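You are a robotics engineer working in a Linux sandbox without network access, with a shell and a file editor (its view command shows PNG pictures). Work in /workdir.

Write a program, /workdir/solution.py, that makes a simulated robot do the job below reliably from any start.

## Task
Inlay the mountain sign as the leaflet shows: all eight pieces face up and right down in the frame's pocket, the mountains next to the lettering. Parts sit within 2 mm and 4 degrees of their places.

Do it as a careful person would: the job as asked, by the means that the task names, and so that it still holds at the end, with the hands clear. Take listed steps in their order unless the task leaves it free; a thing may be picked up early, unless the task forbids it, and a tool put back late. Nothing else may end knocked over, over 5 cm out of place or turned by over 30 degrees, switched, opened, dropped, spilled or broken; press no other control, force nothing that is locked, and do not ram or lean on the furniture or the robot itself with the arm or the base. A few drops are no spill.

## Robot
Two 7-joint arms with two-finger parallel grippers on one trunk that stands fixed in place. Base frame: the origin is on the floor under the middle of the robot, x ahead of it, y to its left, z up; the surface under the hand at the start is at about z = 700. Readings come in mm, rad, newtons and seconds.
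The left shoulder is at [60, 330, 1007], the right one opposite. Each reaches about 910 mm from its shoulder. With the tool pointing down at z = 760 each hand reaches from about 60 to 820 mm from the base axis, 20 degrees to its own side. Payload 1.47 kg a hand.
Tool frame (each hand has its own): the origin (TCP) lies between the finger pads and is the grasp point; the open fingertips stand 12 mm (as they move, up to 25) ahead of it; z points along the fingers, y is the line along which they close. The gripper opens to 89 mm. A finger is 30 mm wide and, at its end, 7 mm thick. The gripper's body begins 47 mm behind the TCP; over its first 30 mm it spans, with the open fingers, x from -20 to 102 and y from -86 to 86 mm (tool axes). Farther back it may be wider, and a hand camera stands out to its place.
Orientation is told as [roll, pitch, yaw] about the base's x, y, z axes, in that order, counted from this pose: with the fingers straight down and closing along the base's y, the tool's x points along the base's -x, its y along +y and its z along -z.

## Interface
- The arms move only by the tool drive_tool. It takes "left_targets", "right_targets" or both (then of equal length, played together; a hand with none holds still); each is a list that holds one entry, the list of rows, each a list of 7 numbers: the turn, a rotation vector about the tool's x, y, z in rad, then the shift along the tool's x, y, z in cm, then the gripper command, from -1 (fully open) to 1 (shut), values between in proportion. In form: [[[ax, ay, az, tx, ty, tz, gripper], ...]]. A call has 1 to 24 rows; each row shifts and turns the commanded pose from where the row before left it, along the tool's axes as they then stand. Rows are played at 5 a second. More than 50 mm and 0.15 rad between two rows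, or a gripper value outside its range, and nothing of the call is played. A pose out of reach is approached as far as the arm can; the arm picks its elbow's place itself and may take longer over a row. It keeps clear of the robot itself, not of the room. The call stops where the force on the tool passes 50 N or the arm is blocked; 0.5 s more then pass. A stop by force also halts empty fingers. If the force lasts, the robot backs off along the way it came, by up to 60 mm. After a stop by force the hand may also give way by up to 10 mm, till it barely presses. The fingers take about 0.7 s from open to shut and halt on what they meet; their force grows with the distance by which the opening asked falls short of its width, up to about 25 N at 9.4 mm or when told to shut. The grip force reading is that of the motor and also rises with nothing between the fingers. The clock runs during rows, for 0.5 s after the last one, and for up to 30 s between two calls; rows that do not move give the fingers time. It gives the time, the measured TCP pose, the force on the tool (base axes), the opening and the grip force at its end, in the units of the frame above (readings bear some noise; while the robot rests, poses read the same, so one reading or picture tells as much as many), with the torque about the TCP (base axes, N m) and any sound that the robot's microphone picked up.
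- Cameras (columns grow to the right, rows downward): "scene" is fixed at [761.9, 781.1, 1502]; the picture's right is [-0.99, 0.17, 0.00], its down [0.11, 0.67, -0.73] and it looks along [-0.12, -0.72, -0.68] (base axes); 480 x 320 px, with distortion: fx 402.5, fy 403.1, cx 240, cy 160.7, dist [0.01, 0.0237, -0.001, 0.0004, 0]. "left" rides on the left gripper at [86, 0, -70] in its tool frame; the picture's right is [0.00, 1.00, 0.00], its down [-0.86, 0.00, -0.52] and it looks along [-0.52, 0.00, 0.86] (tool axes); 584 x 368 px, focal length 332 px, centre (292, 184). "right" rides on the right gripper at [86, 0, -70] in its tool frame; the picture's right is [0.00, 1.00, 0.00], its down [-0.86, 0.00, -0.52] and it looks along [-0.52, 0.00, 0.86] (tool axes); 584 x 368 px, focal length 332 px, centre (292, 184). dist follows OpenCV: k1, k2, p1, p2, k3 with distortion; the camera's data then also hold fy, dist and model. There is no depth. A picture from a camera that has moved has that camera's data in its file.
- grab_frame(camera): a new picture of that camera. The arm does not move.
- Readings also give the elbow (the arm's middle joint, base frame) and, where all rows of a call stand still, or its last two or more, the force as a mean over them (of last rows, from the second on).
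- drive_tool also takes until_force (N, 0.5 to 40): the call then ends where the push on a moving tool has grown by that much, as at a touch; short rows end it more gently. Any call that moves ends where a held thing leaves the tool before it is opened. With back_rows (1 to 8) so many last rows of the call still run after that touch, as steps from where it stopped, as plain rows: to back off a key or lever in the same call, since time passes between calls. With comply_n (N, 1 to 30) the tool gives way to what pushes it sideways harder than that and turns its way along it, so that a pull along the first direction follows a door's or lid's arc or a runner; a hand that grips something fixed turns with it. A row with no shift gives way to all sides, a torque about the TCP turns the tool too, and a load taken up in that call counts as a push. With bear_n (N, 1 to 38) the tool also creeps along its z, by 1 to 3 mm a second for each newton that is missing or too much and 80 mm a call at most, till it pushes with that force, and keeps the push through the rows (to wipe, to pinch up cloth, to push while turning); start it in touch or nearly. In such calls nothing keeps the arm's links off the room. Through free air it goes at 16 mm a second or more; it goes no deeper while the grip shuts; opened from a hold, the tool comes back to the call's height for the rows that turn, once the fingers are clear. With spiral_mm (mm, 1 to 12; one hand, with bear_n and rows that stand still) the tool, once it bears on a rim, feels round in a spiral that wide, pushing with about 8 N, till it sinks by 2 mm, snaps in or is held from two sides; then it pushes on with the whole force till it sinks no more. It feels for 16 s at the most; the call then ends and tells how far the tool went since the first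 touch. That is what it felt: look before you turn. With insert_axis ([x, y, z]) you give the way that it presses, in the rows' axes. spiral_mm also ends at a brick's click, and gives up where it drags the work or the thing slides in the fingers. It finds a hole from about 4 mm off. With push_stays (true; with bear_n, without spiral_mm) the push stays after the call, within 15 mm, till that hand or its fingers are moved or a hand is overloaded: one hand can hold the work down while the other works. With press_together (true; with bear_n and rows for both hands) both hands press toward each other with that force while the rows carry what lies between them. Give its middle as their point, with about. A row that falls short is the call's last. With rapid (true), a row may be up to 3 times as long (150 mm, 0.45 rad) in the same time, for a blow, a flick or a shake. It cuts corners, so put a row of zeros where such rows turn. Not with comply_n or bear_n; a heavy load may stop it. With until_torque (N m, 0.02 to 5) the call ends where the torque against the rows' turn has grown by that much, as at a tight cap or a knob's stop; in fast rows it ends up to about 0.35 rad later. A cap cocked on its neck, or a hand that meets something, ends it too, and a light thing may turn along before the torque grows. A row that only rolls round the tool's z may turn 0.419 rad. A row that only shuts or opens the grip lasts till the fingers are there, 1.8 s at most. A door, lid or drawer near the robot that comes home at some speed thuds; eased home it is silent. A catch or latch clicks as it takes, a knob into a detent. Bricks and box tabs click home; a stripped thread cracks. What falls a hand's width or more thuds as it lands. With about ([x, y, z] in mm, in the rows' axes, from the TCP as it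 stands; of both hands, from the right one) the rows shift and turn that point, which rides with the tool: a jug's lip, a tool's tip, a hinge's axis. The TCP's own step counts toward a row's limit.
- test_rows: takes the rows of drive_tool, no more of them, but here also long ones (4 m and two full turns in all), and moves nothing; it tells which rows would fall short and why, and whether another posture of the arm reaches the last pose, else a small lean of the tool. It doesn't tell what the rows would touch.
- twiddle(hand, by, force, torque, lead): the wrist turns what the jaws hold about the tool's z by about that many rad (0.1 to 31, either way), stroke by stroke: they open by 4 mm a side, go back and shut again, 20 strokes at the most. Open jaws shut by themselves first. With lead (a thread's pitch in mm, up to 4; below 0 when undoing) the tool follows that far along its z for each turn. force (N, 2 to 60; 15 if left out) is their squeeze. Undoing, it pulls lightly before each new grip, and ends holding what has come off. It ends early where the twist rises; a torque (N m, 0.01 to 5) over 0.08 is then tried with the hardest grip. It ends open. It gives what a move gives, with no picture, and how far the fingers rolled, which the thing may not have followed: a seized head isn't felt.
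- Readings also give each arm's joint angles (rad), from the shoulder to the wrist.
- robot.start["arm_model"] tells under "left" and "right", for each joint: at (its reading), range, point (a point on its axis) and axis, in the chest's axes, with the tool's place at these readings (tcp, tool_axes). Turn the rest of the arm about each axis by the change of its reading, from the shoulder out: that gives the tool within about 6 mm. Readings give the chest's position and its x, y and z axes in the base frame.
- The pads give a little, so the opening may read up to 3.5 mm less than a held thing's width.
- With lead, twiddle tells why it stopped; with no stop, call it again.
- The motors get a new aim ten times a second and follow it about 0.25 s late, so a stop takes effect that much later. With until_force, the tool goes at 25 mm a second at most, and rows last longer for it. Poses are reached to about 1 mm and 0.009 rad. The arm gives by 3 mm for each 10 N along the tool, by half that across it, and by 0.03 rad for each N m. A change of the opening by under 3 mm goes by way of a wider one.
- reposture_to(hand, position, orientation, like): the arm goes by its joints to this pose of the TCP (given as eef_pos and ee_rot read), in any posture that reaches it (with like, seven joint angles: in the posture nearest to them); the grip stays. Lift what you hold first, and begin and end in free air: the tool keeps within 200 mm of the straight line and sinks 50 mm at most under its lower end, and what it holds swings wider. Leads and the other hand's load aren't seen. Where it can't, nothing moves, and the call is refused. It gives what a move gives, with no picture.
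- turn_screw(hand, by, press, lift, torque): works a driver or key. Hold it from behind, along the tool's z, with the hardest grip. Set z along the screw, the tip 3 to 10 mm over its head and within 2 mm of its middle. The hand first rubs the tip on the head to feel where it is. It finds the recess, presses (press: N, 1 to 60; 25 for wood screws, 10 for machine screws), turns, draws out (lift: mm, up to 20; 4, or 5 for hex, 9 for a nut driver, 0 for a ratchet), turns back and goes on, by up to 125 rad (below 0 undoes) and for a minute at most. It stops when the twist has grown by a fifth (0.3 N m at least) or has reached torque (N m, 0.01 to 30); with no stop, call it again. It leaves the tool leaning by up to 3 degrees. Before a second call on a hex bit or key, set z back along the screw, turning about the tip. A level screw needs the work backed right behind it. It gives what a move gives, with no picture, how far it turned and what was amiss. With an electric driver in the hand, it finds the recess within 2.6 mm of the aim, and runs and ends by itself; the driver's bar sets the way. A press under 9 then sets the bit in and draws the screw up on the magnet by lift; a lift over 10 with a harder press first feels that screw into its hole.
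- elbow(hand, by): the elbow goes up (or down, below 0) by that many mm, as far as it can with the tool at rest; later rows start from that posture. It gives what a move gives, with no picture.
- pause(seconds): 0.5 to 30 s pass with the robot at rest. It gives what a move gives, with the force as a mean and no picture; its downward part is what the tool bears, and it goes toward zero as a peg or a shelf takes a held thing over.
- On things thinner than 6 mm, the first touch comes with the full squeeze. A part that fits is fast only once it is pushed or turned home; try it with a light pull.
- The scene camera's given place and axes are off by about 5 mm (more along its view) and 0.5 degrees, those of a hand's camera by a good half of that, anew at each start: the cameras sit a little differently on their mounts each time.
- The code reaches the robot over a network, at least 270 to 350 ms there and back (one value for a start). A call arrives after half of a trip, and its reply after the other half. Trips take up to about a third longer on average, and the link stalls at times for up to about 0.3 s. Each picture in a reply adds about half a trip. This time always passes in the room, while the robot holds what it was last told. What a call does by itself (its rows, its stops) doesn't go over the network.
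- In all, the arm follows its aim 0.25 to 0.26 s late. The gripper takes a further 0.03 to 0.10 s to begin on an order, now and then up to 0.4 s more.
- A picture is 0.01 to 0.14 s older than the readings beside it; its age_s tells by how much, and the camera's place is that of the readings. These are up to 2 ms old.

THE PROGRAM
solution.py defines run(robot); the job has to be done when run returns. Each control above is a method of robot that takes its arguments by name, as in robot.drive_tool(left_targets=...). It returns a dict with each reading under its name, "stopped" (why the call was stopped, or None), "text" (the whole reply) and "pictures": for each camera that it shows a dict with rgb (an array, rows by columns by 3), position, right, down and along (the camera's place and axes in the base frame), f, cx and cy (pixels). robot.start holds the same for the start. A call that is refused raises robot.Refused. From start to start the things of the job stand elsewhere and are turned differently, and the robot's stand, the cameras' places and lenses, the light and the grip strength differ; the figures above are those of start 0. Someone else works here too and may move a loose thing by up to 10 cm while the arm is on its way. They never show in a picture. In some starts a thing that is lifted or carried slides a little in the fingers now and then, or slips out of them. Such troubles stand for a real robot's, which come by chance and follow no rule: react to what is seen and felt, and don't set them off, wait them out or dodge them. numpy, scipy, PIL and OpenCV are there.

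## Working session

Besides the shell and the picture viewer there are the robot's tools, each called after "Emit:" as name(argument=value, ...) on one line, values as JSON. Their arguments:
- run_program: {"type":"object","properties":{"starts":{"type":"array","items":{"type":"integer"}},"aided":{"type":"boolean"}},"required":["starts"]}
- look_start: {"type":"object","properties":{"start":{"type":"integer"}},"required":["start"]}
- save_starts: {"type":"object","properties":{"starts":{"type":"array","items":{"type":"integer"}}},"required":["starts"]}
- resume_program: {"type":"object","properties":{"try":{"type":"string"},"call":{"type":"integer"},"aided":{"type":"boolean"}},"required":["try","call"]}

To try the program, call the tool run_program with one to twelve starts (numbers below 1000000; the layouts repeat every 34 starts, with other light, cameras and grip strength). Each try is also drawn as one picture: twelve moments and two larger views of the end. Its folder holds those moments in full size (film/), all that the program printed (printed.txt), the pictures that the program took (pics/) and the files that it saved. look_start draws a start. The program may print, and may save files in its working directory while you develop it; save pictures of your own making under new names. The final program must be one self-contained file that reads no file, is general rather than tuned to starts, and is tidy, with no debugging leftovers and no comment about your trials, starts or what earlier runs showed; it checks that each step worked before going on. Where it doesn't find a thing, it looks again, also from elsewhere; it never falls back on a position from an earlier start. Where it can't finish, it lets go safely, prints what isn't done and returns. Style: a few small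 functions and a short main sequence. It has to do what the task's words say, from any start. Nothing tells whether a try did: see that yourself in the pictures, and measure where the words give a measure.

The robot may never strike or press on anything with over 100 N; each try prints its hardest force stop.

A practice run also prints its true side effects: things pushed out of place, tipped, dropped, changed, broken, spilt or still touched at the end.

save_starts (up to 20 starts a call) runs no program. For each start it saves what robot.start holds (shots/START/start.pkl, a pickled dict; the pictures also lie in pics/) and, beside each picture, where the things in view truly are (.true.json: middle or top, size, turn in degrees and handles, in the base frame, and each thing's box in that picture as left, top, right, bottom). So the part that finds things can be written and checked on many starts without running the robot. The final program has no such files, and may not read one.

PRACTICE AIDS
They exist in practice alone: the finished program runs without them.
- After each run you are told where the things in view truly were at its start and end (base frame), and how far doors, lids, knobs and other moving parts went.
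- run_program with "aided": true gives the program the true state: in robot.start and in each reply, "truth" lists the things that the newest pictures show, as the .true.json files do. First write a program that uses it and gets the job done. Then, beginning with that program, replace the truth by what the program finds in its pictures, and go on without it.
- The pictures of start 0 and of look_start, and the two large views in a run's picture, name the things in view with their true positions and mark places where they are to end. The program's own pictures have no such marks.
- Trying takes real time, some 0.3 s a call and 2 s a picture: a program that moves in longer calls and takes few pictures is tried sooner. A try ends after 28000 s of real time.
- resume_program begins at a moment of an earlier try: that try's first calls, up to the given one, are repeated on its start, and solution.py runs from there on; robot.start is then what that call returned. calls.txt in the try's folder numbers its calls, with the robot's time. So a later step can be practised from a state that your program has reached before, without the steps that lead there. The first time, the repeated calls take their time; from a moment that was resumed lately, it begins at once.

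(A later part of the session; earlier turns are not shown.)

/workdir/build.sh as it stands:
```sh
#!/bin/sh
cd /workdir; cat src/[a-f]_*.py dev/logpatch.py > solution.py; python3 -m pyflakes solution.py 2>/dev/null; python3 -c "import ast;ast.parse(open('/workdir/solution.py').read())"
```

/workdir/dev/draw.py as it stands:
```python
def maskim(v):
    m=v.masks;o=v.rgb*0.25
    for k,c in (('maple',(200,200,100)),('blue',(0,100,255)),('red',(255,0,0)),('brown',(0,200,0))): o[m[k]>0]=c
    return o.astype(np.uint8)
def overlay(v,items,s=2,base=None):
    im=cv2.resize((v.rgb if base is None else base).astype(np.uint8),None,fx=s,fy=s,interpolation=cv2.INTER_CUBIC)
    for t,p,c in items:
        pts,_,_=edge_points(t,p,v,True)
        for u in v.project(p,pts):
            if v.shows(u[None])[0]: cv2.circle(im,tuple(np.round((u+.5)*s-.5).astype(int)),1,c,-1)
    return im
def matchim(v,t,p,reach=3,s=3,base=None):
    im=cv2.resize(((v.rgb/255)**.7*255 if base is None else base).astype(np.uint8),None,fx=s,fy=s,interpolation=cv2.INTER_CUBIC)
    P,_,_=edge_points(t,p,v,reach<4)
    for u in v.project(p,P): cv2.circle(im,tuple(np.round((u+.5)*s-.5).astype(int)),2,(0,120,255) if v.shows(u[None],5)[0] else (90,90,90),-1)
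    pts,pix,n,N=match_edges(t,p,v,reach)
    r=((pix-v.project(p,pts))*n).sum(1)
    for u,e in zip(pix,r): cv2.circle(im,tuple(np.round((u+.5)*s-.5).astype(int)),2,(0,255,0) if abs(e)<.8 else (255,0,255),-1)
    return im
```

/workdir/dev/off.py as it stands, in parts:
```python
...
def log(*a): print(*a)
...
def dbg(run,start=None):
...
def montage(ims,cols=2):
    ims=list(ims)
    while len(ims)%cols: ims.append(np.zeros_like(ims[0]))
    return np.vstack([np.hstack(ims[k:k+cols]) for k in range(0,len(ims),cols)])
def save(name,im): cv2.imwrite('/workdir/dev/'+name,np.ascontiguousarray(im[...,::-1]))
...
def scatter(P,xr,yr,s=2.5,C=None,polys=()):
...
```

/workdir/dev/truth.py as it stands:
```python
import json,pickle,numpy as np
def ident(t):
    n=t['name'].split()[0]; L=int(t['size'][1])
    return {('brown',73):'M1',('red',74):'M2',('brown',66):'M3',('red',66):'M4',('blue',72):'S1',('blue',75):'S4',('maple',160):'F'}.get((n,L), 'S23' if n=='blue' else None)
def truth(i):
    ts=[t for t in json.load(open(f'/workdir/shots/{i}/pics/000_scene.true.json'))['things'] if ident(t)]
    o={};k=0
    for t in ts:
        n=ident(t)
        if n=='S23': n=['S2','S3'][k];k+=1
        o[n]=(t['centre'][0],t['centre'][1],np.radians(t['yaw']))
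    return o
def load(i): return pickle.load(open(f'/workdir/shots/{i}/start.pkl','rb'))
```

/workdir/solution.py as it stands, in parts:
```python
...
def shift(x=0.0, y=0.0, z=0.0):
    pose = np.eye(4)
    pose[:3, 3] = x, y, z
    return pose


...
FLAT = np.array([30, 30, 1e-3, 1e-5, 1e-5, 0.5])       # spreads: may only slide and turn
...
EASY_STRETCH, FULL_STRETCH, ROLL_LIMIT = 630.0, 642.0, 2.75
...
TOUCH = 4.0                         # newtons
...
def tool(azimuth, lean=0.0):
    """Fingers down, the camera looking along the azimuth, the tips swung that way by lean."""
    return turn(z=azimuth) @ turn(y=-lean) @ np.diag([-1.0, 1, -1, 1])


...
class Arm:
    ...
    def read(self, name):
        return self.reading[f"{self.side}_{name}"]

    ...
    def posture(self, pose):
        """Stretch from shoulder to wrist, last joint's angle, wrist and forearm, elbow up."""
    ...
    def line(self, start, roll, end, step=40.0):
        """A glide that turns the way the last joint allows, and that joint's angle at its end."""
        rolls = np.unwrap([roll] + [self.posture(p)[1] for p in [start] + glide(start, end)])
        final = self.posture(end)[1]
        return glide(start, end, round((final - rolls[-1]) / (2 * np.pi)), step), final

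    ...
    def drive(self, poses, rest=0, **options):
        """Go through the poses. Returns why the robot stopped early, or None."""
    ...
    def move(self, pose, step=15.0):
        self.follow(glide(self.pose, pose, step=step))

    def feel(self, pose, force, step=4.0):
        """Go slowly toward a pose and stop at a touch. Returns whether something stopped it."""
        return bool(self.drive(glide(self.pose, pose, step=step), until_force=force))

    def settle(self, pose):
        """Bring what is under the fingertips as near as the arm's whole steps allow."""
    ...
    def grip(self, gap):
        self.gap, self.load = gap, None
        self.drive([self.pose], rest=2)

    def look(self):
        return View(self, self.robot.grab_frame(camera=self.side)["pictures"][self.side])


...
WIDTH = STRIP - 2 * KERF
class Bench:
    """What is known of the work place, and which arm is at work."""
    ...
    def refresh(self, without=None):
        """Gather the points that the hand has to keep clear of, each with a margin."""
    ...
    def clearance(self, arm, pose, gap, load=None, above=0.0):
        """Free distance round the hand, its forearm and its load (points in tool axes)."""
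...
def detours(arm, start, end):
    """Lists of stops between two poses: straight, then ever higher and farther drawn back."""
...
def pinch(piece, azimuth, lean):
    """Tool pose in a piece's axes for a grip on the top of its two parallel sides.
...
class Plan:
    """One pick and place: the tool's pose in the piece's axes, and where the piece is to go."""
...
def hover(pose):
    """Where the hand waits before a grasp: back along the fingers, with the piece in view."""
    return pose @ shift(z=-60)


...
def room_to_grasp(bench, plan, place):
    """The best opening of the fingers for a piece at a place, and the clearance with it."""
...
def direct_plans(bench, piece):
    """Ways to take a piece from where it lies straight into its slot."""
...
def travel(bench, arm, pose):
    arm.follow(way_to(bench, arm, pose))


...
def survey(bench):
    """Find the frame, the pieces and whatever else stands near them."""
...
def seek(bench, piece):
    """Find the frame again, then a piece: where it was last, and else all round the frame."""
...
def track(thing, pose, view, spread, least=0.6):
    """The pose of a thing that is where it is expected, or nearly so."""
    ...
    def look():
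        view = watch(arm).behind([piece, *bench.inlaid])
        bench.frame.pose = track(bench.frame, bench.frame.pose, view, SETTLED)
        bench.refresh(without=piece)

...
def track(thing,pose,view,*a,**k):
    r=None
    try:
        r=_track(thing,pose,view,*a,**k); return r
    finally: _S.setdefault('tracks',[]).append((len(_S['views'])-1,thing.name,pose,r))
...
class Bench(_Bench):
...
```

```bash
cd /workdir && cat > dev/main_x2.py <<'E'
def _run(robot):
    global PINCH
    bench=Bench(robot)
    for arm in bench.arms: arm.reading=robot.elbow(hand=arm.side,by=200)
    _f=Arm.follow
    def f(self,poses):
        _f(self,poses)
        if len(poses)>8: self.reading=robot.elbow(hand=self.side,by=200)
    Arm.follow=f
    survey(bench)
    Arm.follow=_f
    arm=bench.active
    best=None
    for piece in bench.pieces:
        bench.refresh(without=piece)
        for az in (np.pi/2,-np.pi/2):
            plans=[Plan(arm,pinch(piece,az,np.radians(l)),WIDTH,0,EASY_STRETCH) for l in (0,4,12)]
            fr=min(room_to_grasp(bench,p,piece.pose)[0] for p in plans)
            sc=fr+ 3*piece.sky - abs(arm.posture(piece.pose@plans[0].grasp)[0]-480)/50
            if fr>5 and (best is None or sc>best[0]): best=(sc,piece,az)
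    _,piece,az=best
    log('piece',piece.name)
    W=WIDTH
    ways={'steps':[W+3,W-1,W-5,0],'soft':[W+3,W-4],'two':[W-2,0],'direct':[0]}
    for depth,lean,way in [(d,l,w) for d,l in ((3,4),(2.5,0),(2.5,4),(2,0),(2,4),(5.5,4)) for w in ways if w!='direct' or d>5]:
        PINCH=depth
        try:
            bench.refresh(without=piece)
            grasp=pinch(piece,az,np.radians(lean))
            arm.gap=57.7
            travel(bench,arm,hover(piece.pose@grasp))
            piece.pose=track(piece,piece.pose,arm.look(),FLAT,0.6)
            pose=piece.pose@grasp
            arm.feel(pose,TOUCH); arm.settle(pose)
            z0=arm.pose[2,3]
            out=[]
            for g in ways[way]:
                arm.gap=g; arm.drive([arm.pose],rest=0); out.append((g,arm.read('finger_gap'),arm.read('grip_force'),arm.pose[2,3]-z0))
            log('GRIP',way,depth,lean,'true depth',piece.pose[2,3]+piece.height-arm.lowest,out,arm.read('wrist_force'))
            p=arm.pose
            arm.drive([shift(z=5)@p,shift(z=8)@p,shift(6,0,8)@p,shift(0,6,8)@p,shift(-6,0,8)@p,shift(0,0,8)@p],rest=10)
            log('LIFT',arm.read('finger_gap'),arm.read('grip_force'))
            arm.drive([shift(z=4)@p,shift(z=1)@p])
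            arm.grip(57.7)
            arm.move(hover(pose))
        except Trouble as t:
            print('trouble',t)
            try: seek(bench,piece)
            except Trouble as t: print(t); break
E
./build.sh; cat dev/main_x2.py >> solution.py
cat > dev/t10.py <<'E'
exec(open('/workdir/dev/off.py').read())
b,V,d=dbg('012_start0')
for p in b.pieces[:7]: p.inlaid=True
pc=b.pieces[7]; b.refresh(without=pc); arm=b.arms[0]
start=shift(308.2,345.8,1042.1)@tool(np.radians(-159.5))
b.active=b.arms[1]
for plan in direct_plans(b,pc)[:3]:
    take=pc.pose@plan.grasp; leave=b.frame.pose@pc.slot@plan.grasp
    print(plan.arm.side,b.clearance(arm,start,plan.gap),b.clearance(arm,hover(take),plan.gap))
    for st in list(detours(arm,start,hover(take)))[:3]:
        print([s[:3,3] for s in st])
        path=[];angle=-.89
        for a,c in zip(st,st[1:]):
            if np.abs(a-c).max()>1e-3:
                leg,angle=arm.line(a,angle,c); path+=leg
        print(np.array([b.clearance(arm,p,plan.gap) for p in path]))
print(b.others[np.linalg.norm(b.others[:,:2]-[308,345],axis=1)<250])
E
python3 dev/t10.py
```

```text
left -20.639065976632708 5.303548960752522
[array([ 308.2,  345.8, 1042.1]), array([602.05, 163.58, 798.49])]
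[-21.96 -37.85 -31.91 -14.14 -20.3  -24.86 -31.45 -27.98 -21.45 -19.12  -2.36  -0.38   5.3 ]
[array([ 308.2,  345.8, 1042.1]), array([ 308.2,  345.8, 1042.1]), array([ 602.05,  163.58, 1030.  ]), array([602.05, 163.58, 798.49])]
[-23.41 -37.4  -17.77   9.49  30.    30.    30.    30.    30.    30.    30.    30.    19.24  22.05  26.87  30.    17.16   7.37   5.3 ]
[array([ 308.2,  345.8, 1042.1]), array([ 308.2,  345.8, 1042.1]), array([ 585.78,  173.95, 1030.  ]), array([602.05, 163.58, 798.49])]
[-22.79 -38.59 -22.52   6.53  28.32  30.    30.    30.    30.    30.    30.    30.    24.86  28.74  30.    28.44  15.43   6.61   5.3 ]
left -20.639065976632708 17.691241449967833
[array([ 308.2,  345.8, 1042.1]), array([606.42, 160.8 , 798.9 ])]
[-22.02 -37.97 -29.91 -10.16 -18.72 -18.84 -21.5  -14.53 -12.35  -5.56   5.96  11.18  17.69]
[array([ 308.2,  345.8, 1042.1]), array([ 308.2,  345.8, 1042.1]), array([ 606.42,  160.8 , 1030.  ]), array([606.42, 160.8 , 798.9 ])]
[-23.85 -36.06 -14.98  12.38  30.    30.    30.    30.    30.    30.    30.    30.    17.3   19.28  21.44  30.    29.02  19.84  17.69]
[array([ 308.2,  345.8, 1042.1]), array([ 308.2,  345.8, 1042.1]), array([ 594.14,  168.62, 1030.  ]), array([606.42, 160.8 , 798.9 ])]
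[-23.39 -37.52 -18.36   9.49  30.    30.    30.    30.    30.    30.    30.    30.    20.55  22.09  24.42  30.    27.51  19.22  17.69]
left -20.639065976632708 30.0
[array([ 308.2,  345.8, 1042.1]), array([610.78, 158.02, 798.9 ])]
[-22.13 -37.98 -27.91  -6.82 -15.97 -11.92 -11.19  -2.21  -1.79   8.79  15.66  24.09  30.  ]
[array([ 308.2,  345.8, 1042.1]), array([ 308.2,  345.8, 1042.1]), array([ 610.78,  158.02, 1030.  ]), array([610.78, 158.02, 798.9 ])]
[-24.3  -34.86 -12.14  15.37  30.    30.    30.    30.    30.    30.    30.    30.    16.32  16.72  18.46  30.    30.    30.    30.  ]
[array([ 308.2,  345.8, 1042.1]), array([ 308.2,  345.8, 1042.1]), array([ 602.56,  163.26, 1030.  ]), array([610.78, 158.02, 798.9 ])]
[-23.99 -35.72 -14.48  13.19  30.    30.    30.    30.    30.    30.    30.    30.    17.53  18.36  19.68  30.    30.    30.    30.  ]
[[  73.07  261.53  736.3 ]
 [  72.49  266.42  742.17]
 [  73.95  268.66  746.79]
 ...
 [ 537.12  367.56 1008.15]
 [ 535.41  370.93 1008.12]
 [ 538.81  364.12 1008.19]]
```

Emit:
run_program(starts=[17,21])

```text
start 17: the program ran to its end; ended at 534 s after 298 calls; force stops 1, the hardest at 50 N; side effects: none; picture: runs/014_start17/film.png
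truly, at the start (base frame, mm): maple sign frame middle [647.0, -112.0, 710.0], turned -133.0 degrees; brown mountain piece middle [560.0, -246.0, 712.0], turned -108.0 degrees; blue sky piece middle [455.0, -144.0, 709.0], turned -110.0 degrees; red mountain piece middle [631.0, 91.0, 712.0], turned -145.0 degrees; blue sky piece middle [717.0, 187.0, 709.0], turned -114.0 degrees; brown mountain piece middle [477.0, -29.0, 712.0], turned -121.0 degrees; blue sky piece middle [763.0, 18.0, 709.0], turned -132.0 degrees; red mountain piece middle [851.0, -50.0, 712.0], turned -146.0 degrees; blue sky piece middle [562.0, 0.0, 709.0], turned -146.0 degrees; cast cap lifter middle [816.0, 147.0, 711.0], turned -121.0 degrees
truly, at the end (base frame, mm): maple sign frame middle [647.0, -112.0, 710.0], turned -133.0 degrees; brown mountain piece middle [560.0, -246.0, 712.0], turned -108.0 degrees; blue sky piece middle [455.0, -144.0, 709.0], turned -110.0 degrees; red mountain piece middle [631.0, 91.0, 712.0], turned -145.0 degrees; blue sky piece middle [717.0, 187.0, 709.0], turned -114.0 degrees; brown mountain piece middle [477.0, -29.0, 712.0], turned -121.0 degrees; blue sky piece middle [763.0, 18.0, 709.0], turned -132.0 degrees; red mountain piece middle [851.0, -50.0, 712.0], turned -146.0 degrees; blue sky piece middle [621.0, 43.0, 709.0], turned -149.0 degrees; cast cap lifter middle [816.0, 147.0, 711.0], turned -121.0 degrees; cast cap lifter middle [907.0, 210.0, 711.0], turned -133.0 degrees; leaflet middle [1058.0, 107.0, 833.0], turned -138.0 degrees; cast cap lifter middle [970.0, 302.0, 711.0], turned -145.0 degrees
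row 3 (right hand): the held thing left the tool; the commanded pose is now the measured one
[201 353s] LIFT 0.30 22.60
[206 359s]   track blue sky piece 4 [0.23 0.81] <-2.4 -0.8 0.0 yaw -0.4 tilt 0.0,0.0>
[210 371s] GRIP soft 2 0 true depth 0.19 [[42.70 42.00 0.20 0.10] [35.70 35.20 0.30 1.90]] [-0.20 -0.60 3.10]
[211 375s] LIFT 35.20 0.10
[216 382s]   track blue sky piece 4 [0.82] <2.3 -0.2 0.0 yaw -0.5 tilt 0.0,0.0>
[221 392s] GRIP two 2 0 true depth 0.10 [[37.70 37.20 1.30 2.60] [0 0.00 22.10 2.90]] [0.10 -0.20 4.70]
  STOP stopped in row 3 (right hand): the held thing left the tool; the commanded pose is now the measured one
[222 393s] LIFT 0.00 22.70
[227 400s]   track blue sky piece 4 [0.38 0.85] <-9.9 -0.8 0.0 yaw -0.0 tilt 0.0,0.0>
[234 412s] GRIP steps 2 4 true depth 0.24 [[42.70 42.70 0.00 0.20] [38.70 38.10 0.40 1.50] [34.70 34.90 1.30 2.50] [0 0.10 21.60 2.40]] [-0.20 0.20 3.50]
  STOP stopped in row 3 (right hand): the held thing left the tool; the commanded pose is now the measured one
[235 414s] LIFT 0.10 22.20
[240 421s]   track blue sky piece 4 [0.23 0.86] <-15.8 0.1 0.0 yaw -0.9 tilt 0.0,0.0>
[243 428s] GRIP soft 2 4 true depth -0.11 [[42.70 42.00 0.00 0.10] [35.70 35.30 0.60 1.80]] [-0.70 -0.50 3.10]
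[244 432s] LIFT 35.30 0.00
[249 439s]   track blue sky piece 4 [0.75 0.75] <1.3 -0.1 0.0 yaw 1.2 tilt 0.0,0.0>
[253 448s] GRIP two 2 4 true depth -0.14 [[37.70 36.90 0.20 1.70] [0 0.00 22.20 2.00]] [0.10 0.00 4.30]
  STOP stopped in row 3 (right hand): the held thing left the tool; the commanded pose is now the measured one
[254 449s] LIFT 0.00 20.10
[259 456s]   track blue sky piece 4 [0.38 1.00] <-13.2 -0.2 0.0 yaw -0.2 tilt 0.0,0.0>
[264 466s] GRIP steps 5.50 4 true depth 5.87 [[42.70 42.10 0.00 -0.10] [38.70 39.50 2.90 0.00] [34.70 39.50 12.40 0.00] [0 39.50 27.30 0.00]] [-1.00 -0.90 0.70]
[265 470s] LIFT 39.50 26.60
[270 477s]   track blue sky piece 4 [0.89] <1.6 -0.2 0.0 yaw 0.3 tilt 0.0,0.0>
[276 487s] GRIP soft 5.50 4 true depth 4.96 [[42.70 43.20 0.20 -0.10] [35.70 39.60 11.20 0.00]] [0.70 -0.50 0.40]
[277 491s] LIFT 39.60 11.10
[282 498s]   track blue sky piece 4 [0.93] <0.1 0.2 0.0 yaw -0.3 tilt 0.0,0.0>
[285 506s] GRIP two 5.50 4 true depth 5.24 [[37.70 39.80 3.80 0.30] [0 39.80 26.00 0.30]] [0.20 -0.20 0.60]
[286 510s] LIFT 39.80 26.10
[291 516s]   track blue sky piece 4 [0.92] <1.8 0.1 0.0 yaw -0.2 tilt 0.0,0.0>
[294 524s] GRIP direct 5.50 4 true depth 4.93 [[0 39.60 27.30 1.10]] [-0.70 -0.60 2.80]
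[295 528s] LIFT 39.60 27.10

start 21: the program ran to its end; ended at 558 s after 308 calls; force stops 1, the hardest at 50 N; side effects: none; picture: runs/014_start21/film.png
truly, at the start (base frame, mm): maple sign frame middle [454.0, 284.0, 710.0], turned -89.0 degrees; brown mountain piece middle [409.0, 113.0, 712.0], turned -107.0 degrees; blue sky piece middle [303.0, 108.0, 709.0], turned -79.0 degrees; red mountain piece middle [271.0, 444.0, 712.0], turned -109.0 degrees; blue sky piece middle [280.0, 521.0, 709.0], turned -83.0 degrees; brown mountain piece middle [302.0, 213.0, 712.0], turned -91.0 degrees; blue sky piece middle [362.0, 458.0, 709.0], turned -105.0 degrees; red mountain piece middle [480.0, 428.0, 712.0], turned -77.0 degrees; blue sky piece middle [291.0, 315.0, 709.0], turned -80.0 degrees; cast cap lifter middle [373.0, 581.0, 711.0], turned -76.0 degrees; leaflet middle [559.0, 695.0, 833.0], turned -92.0 degrees; cast cap lifter middle [393.0, 690.0, 711.0], turned -88.0 degrees
truly, at the end (base frame, mm): maple sign frame middle [454.0, 284.0, 710.0], turned -89.0 degrees; brown mountain piece middle [409.0, 113.0, 712.0], turned -107.0 degrees; blue sky piece middle [301.0, 126.0, 709.0], turned -84.0 degrees; red mountain piece middle [271.0, 444.0, 712.0], turned -109.0 degrees; blue sky piece middle [280.0, 521.0, 709.0], turned -83.0 degrees; brown mountain piece middle [302.0, 213.0, 712.0], turned -91.0 degrees; blue sky piece middle [362.0, 458.0, 709.0], turned -105.0 degrees; red mountain piece middle [480.0, 428.0, 712.0], turned -77.0 degrees; blue sky piece middle [291.0, 315.0, 709.0], turned -80.0 degrees; hose cuff middle [390.0, -725.0, 859.0], turned -90.0 degrees
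.90 0.00 -0.20] [38.70 37.90 0.40 0.70] [34.70 34.90 0.20 1.90] [0 0.00 22.40 1.60]] [0.00 1.40 3.70]
  STOP stopped in row 3 (left hand): the held thing left the tool; the commanded pose is now the measured one
[237 424s] LIFT 0.00 22.20
[242 431s]   track blue sky piece 1 [0.15 0.44] <-9.8 8.5 -0.0 yaw 5.6 tilt -0.0,0.0>
trouble the blue sky piece 1 is not where it was
[244 435s]   at left <529.9 359.7 957.3 az -134.9 z -0.00,0.00> stretch 442 roll -0.73/-0.73
[245 435s] frame [0.85 0.00 0.00] <452.0 284.0 699.6 yaw -88.9 tilt 0.0,-0.0>
[247 440s]   at left <335.5 102.0 898.8 az 179.8 z 0.20,-0.00> stretch 276 roll -0.87/-0.74
[250 445s]   at left <353.2 170.3 880.4 az -120.0 z -0.07,-0.13> stretch 287 roll -1.35/-1.27
[253 448s]   at left <312.4 109.7 927.5 az -89.9 z 0.00,0.30> stretch 358 roll -2.51/-2.37
[254 448s] found brown mountain piece 1 0.92 <398.2 113.4 699.6 yaw -107.3 tilt 0.0,0.0>
[254 448s] found blue sky piece 4 0.91 <298.4 315.3 699.6 yaw -80.1 tilt -0.0,-0.0>
[254 448s] found brown mountain piece 3 0.91 <295.5 212.5 699.6 yaw -91.1 tilt 0.0,-0.0>
[254 448s] found blue sky piece 1 0.88 <311.3 118.3 699.6 yaw -86.1 tilt 0.0,-0.0>
[255 457s]   at left <332.5 116.8 801.2 az -176.1 z -0.07,-0.01> stretch 287 roll -0.65/-0.62
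[256 457s]   track blue sky piece 1 [0.81] <0.2 -0.1 0.0 yaw 0.3 tilt 0.0,-0.0>
[262 468s] GRIP two 2 4 true depth 0.61 [[37.70 37.20 0.10 1.30] [0 0.00 22.40 1.40]] [-0.60 -0.10 3.20]
  STOP stopped in row 3 (left hand): the held thing left the tool; the commanded pose is now the measured one
[263 470s] LIFT 0.00 21.60
[268 477s]   track blue sky piece 1 [0.23 0.80] <-11.3 -3.1 -0.0 yaw 0.9 tilt 0.0,-0.0>
[273 487s] GRIP steps 5.50 4 true depth 5.36 [[42.70 43.20 0.10 0.30] [38.70 39.60 3.50 0.30] [34.70 39.60 16.40 0.30] [0 39.60 27.60 0.30]] [0.10 -1.10 0.20]
[274 491s] LIFT 39.60 27.60
[279 498s]   track blue sky piece 1 [0.91] <-0.5 0.3 0.0 yaw 0.7 tilt 0.0,-0.0>
[283 507s] GRIP soft 5.50 4 true depth 5.38 [[42.70 43.00 0.10 0.00] [35.70 39.60 16.00 0.10]] [-0.10 0.60 -1.00]
[284 511s] LIFT 39.60 15.50
[289 518s]   track blue sky piece 1 [0.77 0.77] <0.2 -0.8 -0.0 yaw -0.0 tilt 0.0,-0.0>
[293 527s] GRIP two 5.50 4 true depth 5.16 [[37.70 39.60 8.00 -0.10] [0 39.60 26.70 0.00]] [-0.40 -0.40 0.50]
[294 531s] LIFT 39.60 27.00
[299 538s]   track blue sky piece 1 [0.83] <-0.5 0.6 0.0 yaw 0.3 tilt 0.0,-0.0>
[304 548s] GRIP direct 5.50 4 true depth 5.17 [[0 39.30 27.60 0.00]] [0.60 -0.40 0.10]
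[305 552s] LIFT 39.30 28.00
```

```bash
cd /workdir && for s in 17 21; do echo == $s; grep "GRIP\|LIFT\|50 N\|trouble" runs/014_start$s/printed.txt | cut -c1-200; done
cat > dev/t10.py <<'E'
exec(open('/workdir/dev/off.py').read())
b,V,d=dbg('012_start0')
o=b.others; print(len(o))
P=b.others
C=cv2.applyColorMap(np.uint8(np.clip((P[:,2]-700)/500*255,0,255))[None],cv2.COLORMAP_JET)[0][:,::-1]
save('a.png',montage([scatter(P[:,[0,1]],(0,1200),(-700,700),0.7,C),scatter(P[:,[0,2]],(0,1200),(100,1500),0.7,C)]))
E
python3 dev/t10.py
```

```text
== 17
[102 172s] GRIP steps 3 4 true depth 0.39 [[42.70 42.10 0.50 0.10] [38.70 39.40 2.90 0.50] [34.70 35.50 2.40 2.50] [0 0.00 21.90 2.60]] [-0.10 0.20 5.40]
[103 174s] LIFT 0.00 22.90
[113 190s] GRIP soft 3 4 true depth 1.17 [[42.70 43.20 0.10 -0.10] [35.70 36.50 2.20 2.50]] [-2.00 0.70 4.70]
[114 192s] LIFT 35.30 0.00
[123 207s] GRIP two 3 4 true depth -0.13 [[37.70 39.70 10.70 0.50] [0 0.00 22.40 3.00]] [-0.40 -0.90 -0.40]
[124 211s] LIFT 0.00 21.50
[136 235s] GRIP steps 2.50 0 true depth 0.23 [[42.70 42.00 0.10 0.80] [38.70 38.30 0.30 2.10] [34.70 34.40 0.10 2.90] [0 0.00 22.30 2.80]] [-1.30 0.30 3.80]
[137 237s] LIFT 0.00 22.90
[146 252s] GRIP soft 2.50 0 true depth 0.34 [[42.70 41.90 0.10 0.00] [35.70 35.50 0.80 2.40]] [-0.10 -0.20 4.20]
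[147 256s] LIFT 35.40 0.10
[156 271s] GRIP two 2.50 0 true depth 2.53 [[37.70 39.50 10.90 0.10] [0 39.50 26.20 0.20]] [-1.40 -0.60 -0.10]
[157 275s] LIFT 39.50 25.90
  STOP stopped in row 1 (right hand): the force on the tool passed its limit at 50 N (the readings are from after the stop); the commanded pose is now the measured one
[170 296s] GRIP steps 2.50 4 true depth 0.20 [[42.70 42.60 0.10 -0.10] [38.70 39.50 2.90 0.50] [34.70 35.50 2.80 3.10] [0 0.10 22.50 3.00]] [-1.70 0.00 3.60]
[171 297s] LIFT 0.10 22.80
[179 311s] GRIP soft 2.50 4 true depth 0.32 [[42.70 42.10 0.20 0.30] [35.70 35.90 0.50 2.80]] [-1.20 -0.60 3.20]
[180 312s] LIFT 35.40 0.10
[188 327s] GRIP two 2.50 4 true depth 0.17 [[37.70 37.40 0.10 1.50] [0 0.00 22.20 2.00]] [-0.70 0.80 4.60]
[189 328s] LIFT 0.00 19.90
[200 351s] GRIP steps 2 0 true depth 0.05 [[42.70 43.30 0.20 0.00] [38.70 39.20 0.40 0.50] [34.70 33.70 0.20 2.30] [0 0.30 22.10 2.10]] [-1.20 -1.20 4.20]
[201 353s] LIFT 0.30 22.60
[210 371s] GRIP soft 2 0 true depth 0.19 [[42.70 42.00 0.20 0.10] [35.70 35.20 0.30 1.90]] [-0.20 -0.60 3.10]
[211 375s] LIFT 35.20 0.10
[221 392s] GRIP two 2 0 true depth 0.10 [[37.70 37.20 1.30 2.60] [0 0.00 22.10 2.90]] [0.10 -0.20 4.70]
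[222 393s] LIFT 0.00 22.70
[234 412s] GRIP steps 2 4 true depth 0.24 [[42.70 42.70 0.00 0.20] [38.70 38.10 0.40 1.50] [34.70 34.90 1.30 2.50] [0 0.10 21.60 2.40]] [-0.20 0.20 3.50]
[235 414s] LIFT 0.10 22.20
[243 428s] GRIP soft 2 4 true depth -0.11 [[42.70 42.00 0.00 0.10] [35.70 35.30 0.60 1.80]] [-0.70 -0.50 3.10]
[244 432s] LIFT 35.30 0.00
[253 448s] GRIP two 2 4 true depth -0.14 [[37.70 36.90 0.20 1.70] [0 0.00 22.20 2.00]] [0.10 0.00 4.30]
[254 449s] LIFT 0.00 20.10
[264 466s] GRIP steps 5.50 4 true depth 5.87 [[42.70 42.10 0.00 -0.10] [38.70 39.50 2.90 0.00] [34.70 39.50 12.40 0.00] [0 39.50 27.30 0.00]] [-1.00 -0.90 0.70]
[265 470s] LIFT 39.50 26.60
[276 487s] GRIP soft 5.50 4 true depth 4.96 [[42.70 43.20 0.20 -0.10] [35.70 39.60 11.20 0.00]] [0.70 -0.50 0.40]
[277 491s] LIFT 39.60 11.10
[285 506s] GRIP two 5.50 4 true depth 5.24 [[37.70 39.80 3.80 0.30] [0 39.80 26.00 0.30]] [0.20 -0.20 0.60]
[286 510s] LIFT 39.80 26.10
[294 524s] GRIP direct 5.50 4 true depth 4.93 [[0 39.60 27.30 1.10]] [-0.70 -0.60 2.80]
[295 528s] LIFT 39.60 27.10
== 21
[100 165s] GRIP steps 3 4 true depth 0.28 [[42.70 41.90 0.40 0.10] [38.70 39.70 3.60 0.30] [34.70 34.50 0.20 2.80] [0 0.00 23.10 2.70]] [0.50 -0.50 -0.20]
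[101 169s] LIFT 0.00 22.80
[112 187s] GRIP soft 3 4 true depth 0.52 [[42.70 42.20 0.00 0.00] [35.70 35.70 0.60 2.40]] [0.10 0.30 5.70]
[113 192s] LIFT 35.30 0.00
[122 208s] GRIP two 3 4 true depth 0.41 [[37.70 37.20 0.00 1.60] [0 0.10 22.90 2.30]] [1.00 1.00 6.60]
[123 212s] LIFT 0.10 22.60
[133 230s] GRIP steps 2.50 0 true depth 3.00 [[42.70 41.90 0.10 0.00] [38.70 39.70 3.40 -0.10] [34.70 39.70 16.30 0.00] [0 39.70 27.40 0.00]] [-0.50 0.40 0.00]
[134 234s] LIFT 39.70 27.50
[144 251s] GRIP soft 2.50 0 true depth 2.57 [[42.70 42.70 0.00 0.00] [35.70 39.60 16.00 0.10]] [0.60 0.00 0.00]
[145 255s] LIFT 39.60 15.90
[156 272s] GRIP two 2.50 0 true depth 2.50 [[37.70 39.70 7.40 0.20] [0 39.70 26.10 0.20]] [0.00 0.90 0.50]
[157 276s] LIFT 39.70 26.00
[170 297s] GRIP steps 2.50 4 true depth 0.35 [[42.70 42.80 0.10 -0.10] [38.70 39.60 2.20 0.10] [34.70 34.80 0.00 2.60] [0 0.00 22.80 2.60]] [-0.60 -0.70 -0.30]
[171 301s] LIFT 0.00 22.80
[180 317s] GRIP soft 2.50 4 true depth 0.45 [[42.70 41.80 0.00 0.00] [35.70 33.20 0.10 3.10]] [0.30 0.90 0.30]
[181 321s] LIFT 35.10 0.00
[190 337s] GRIP two 2.50 4 true depth 0.62 [[37.70 38.10 0.40 1.80] [0 0.20 22.30 1.70]] [-0.20 -0.10 4.10]
[191 339s] LIFT 0.20 22.10
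[202 357s] GRIP steps 2 0 true depth 0.38 [[42.70 42.50 0.10 0.00] [38.70 39.70 3.60 0.00] [34.70 34.90 0.20 2.40] [0 0.10 22.70 2.30]] [-0.30 0.70 0.10]
[203 361s] LIFT 0.10 22.70
[212 378s] GRIP soft 2 0 true depth 0.55 [[42.70 43.00 0.00 -0.10] [35.70 38.50 0.40 2.00]] [-0.20 -0.10 5.00]
[213 382s] LIFT 35.80 0.10
  STOP stopped in row 1 (left hand): the force on the tool passed its limit at 50 N (the readings are from after the stop); the commanded pose is now the measured one
[222 398s] GRIP two 2 0 true depth -0.56 [[37.70 37.50 0.00 1.40] [0 0.00 23.00 2.50]] [0.10 0.50 -0.60]
[223 402s] LIFT 0.00 22.80
[236 422s] GRIP steps 2 4 true depth 0.45 [[42.70 41.90 0.00 -0.20] [38.70 37.90 0.40 0.70] [34.70 34.90 0.20 1.90] [0 0.00 22.40 1.60]] [0.00 1.40 3.70]
[237 424s] LIFT 0.00 22.20
trouble the blue sky piece 1 is not where it was
[262 468s] GRIP two 2 4 true depth 0.61 [[37.70 37.20 0.10 1.30] [0 0.00 22.40 1.40]] [-0.60 -0.10 3.20]
[263 470s] LIFT 0.00 21.60
[273 487s] GRIP steps 5.50 4 true depth 5.36 [[42.70 43.20 0.10 0.30] [38.70 39.60 3.50 0.30] [34.70 39.60 16.40 0.30] [0 39.60 27.60 0.30]] [0.10 -1.10 0.20]
[274 491s] LIFT 39.60 27.60
[283 507s] GRIP soft 5.50 4 true depth 5.38 [[42.70 43.00 0.10 0.00] [35.70 39.60 16.00 0.10]] [-0.10 0.60 -1.00]
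[284 511s] LIFT 39.60 15.50
[293 527s] GRIP two 5.50 4 true depth 5.16 [[37.70 39.60 8.00 -0.10] [0 39.60 26.70 0.00]] [-0.40 -0.40 0.50]
[294 531s] LIFT 39.60 27.00
[304 548s] GRIP direct 5.50 4 true depth 5.17 [[0 39.30 27.60 0.00]] [0.60 -0.40 0.10]
[305 552s] LIFT 39.30 28.00
10774
```

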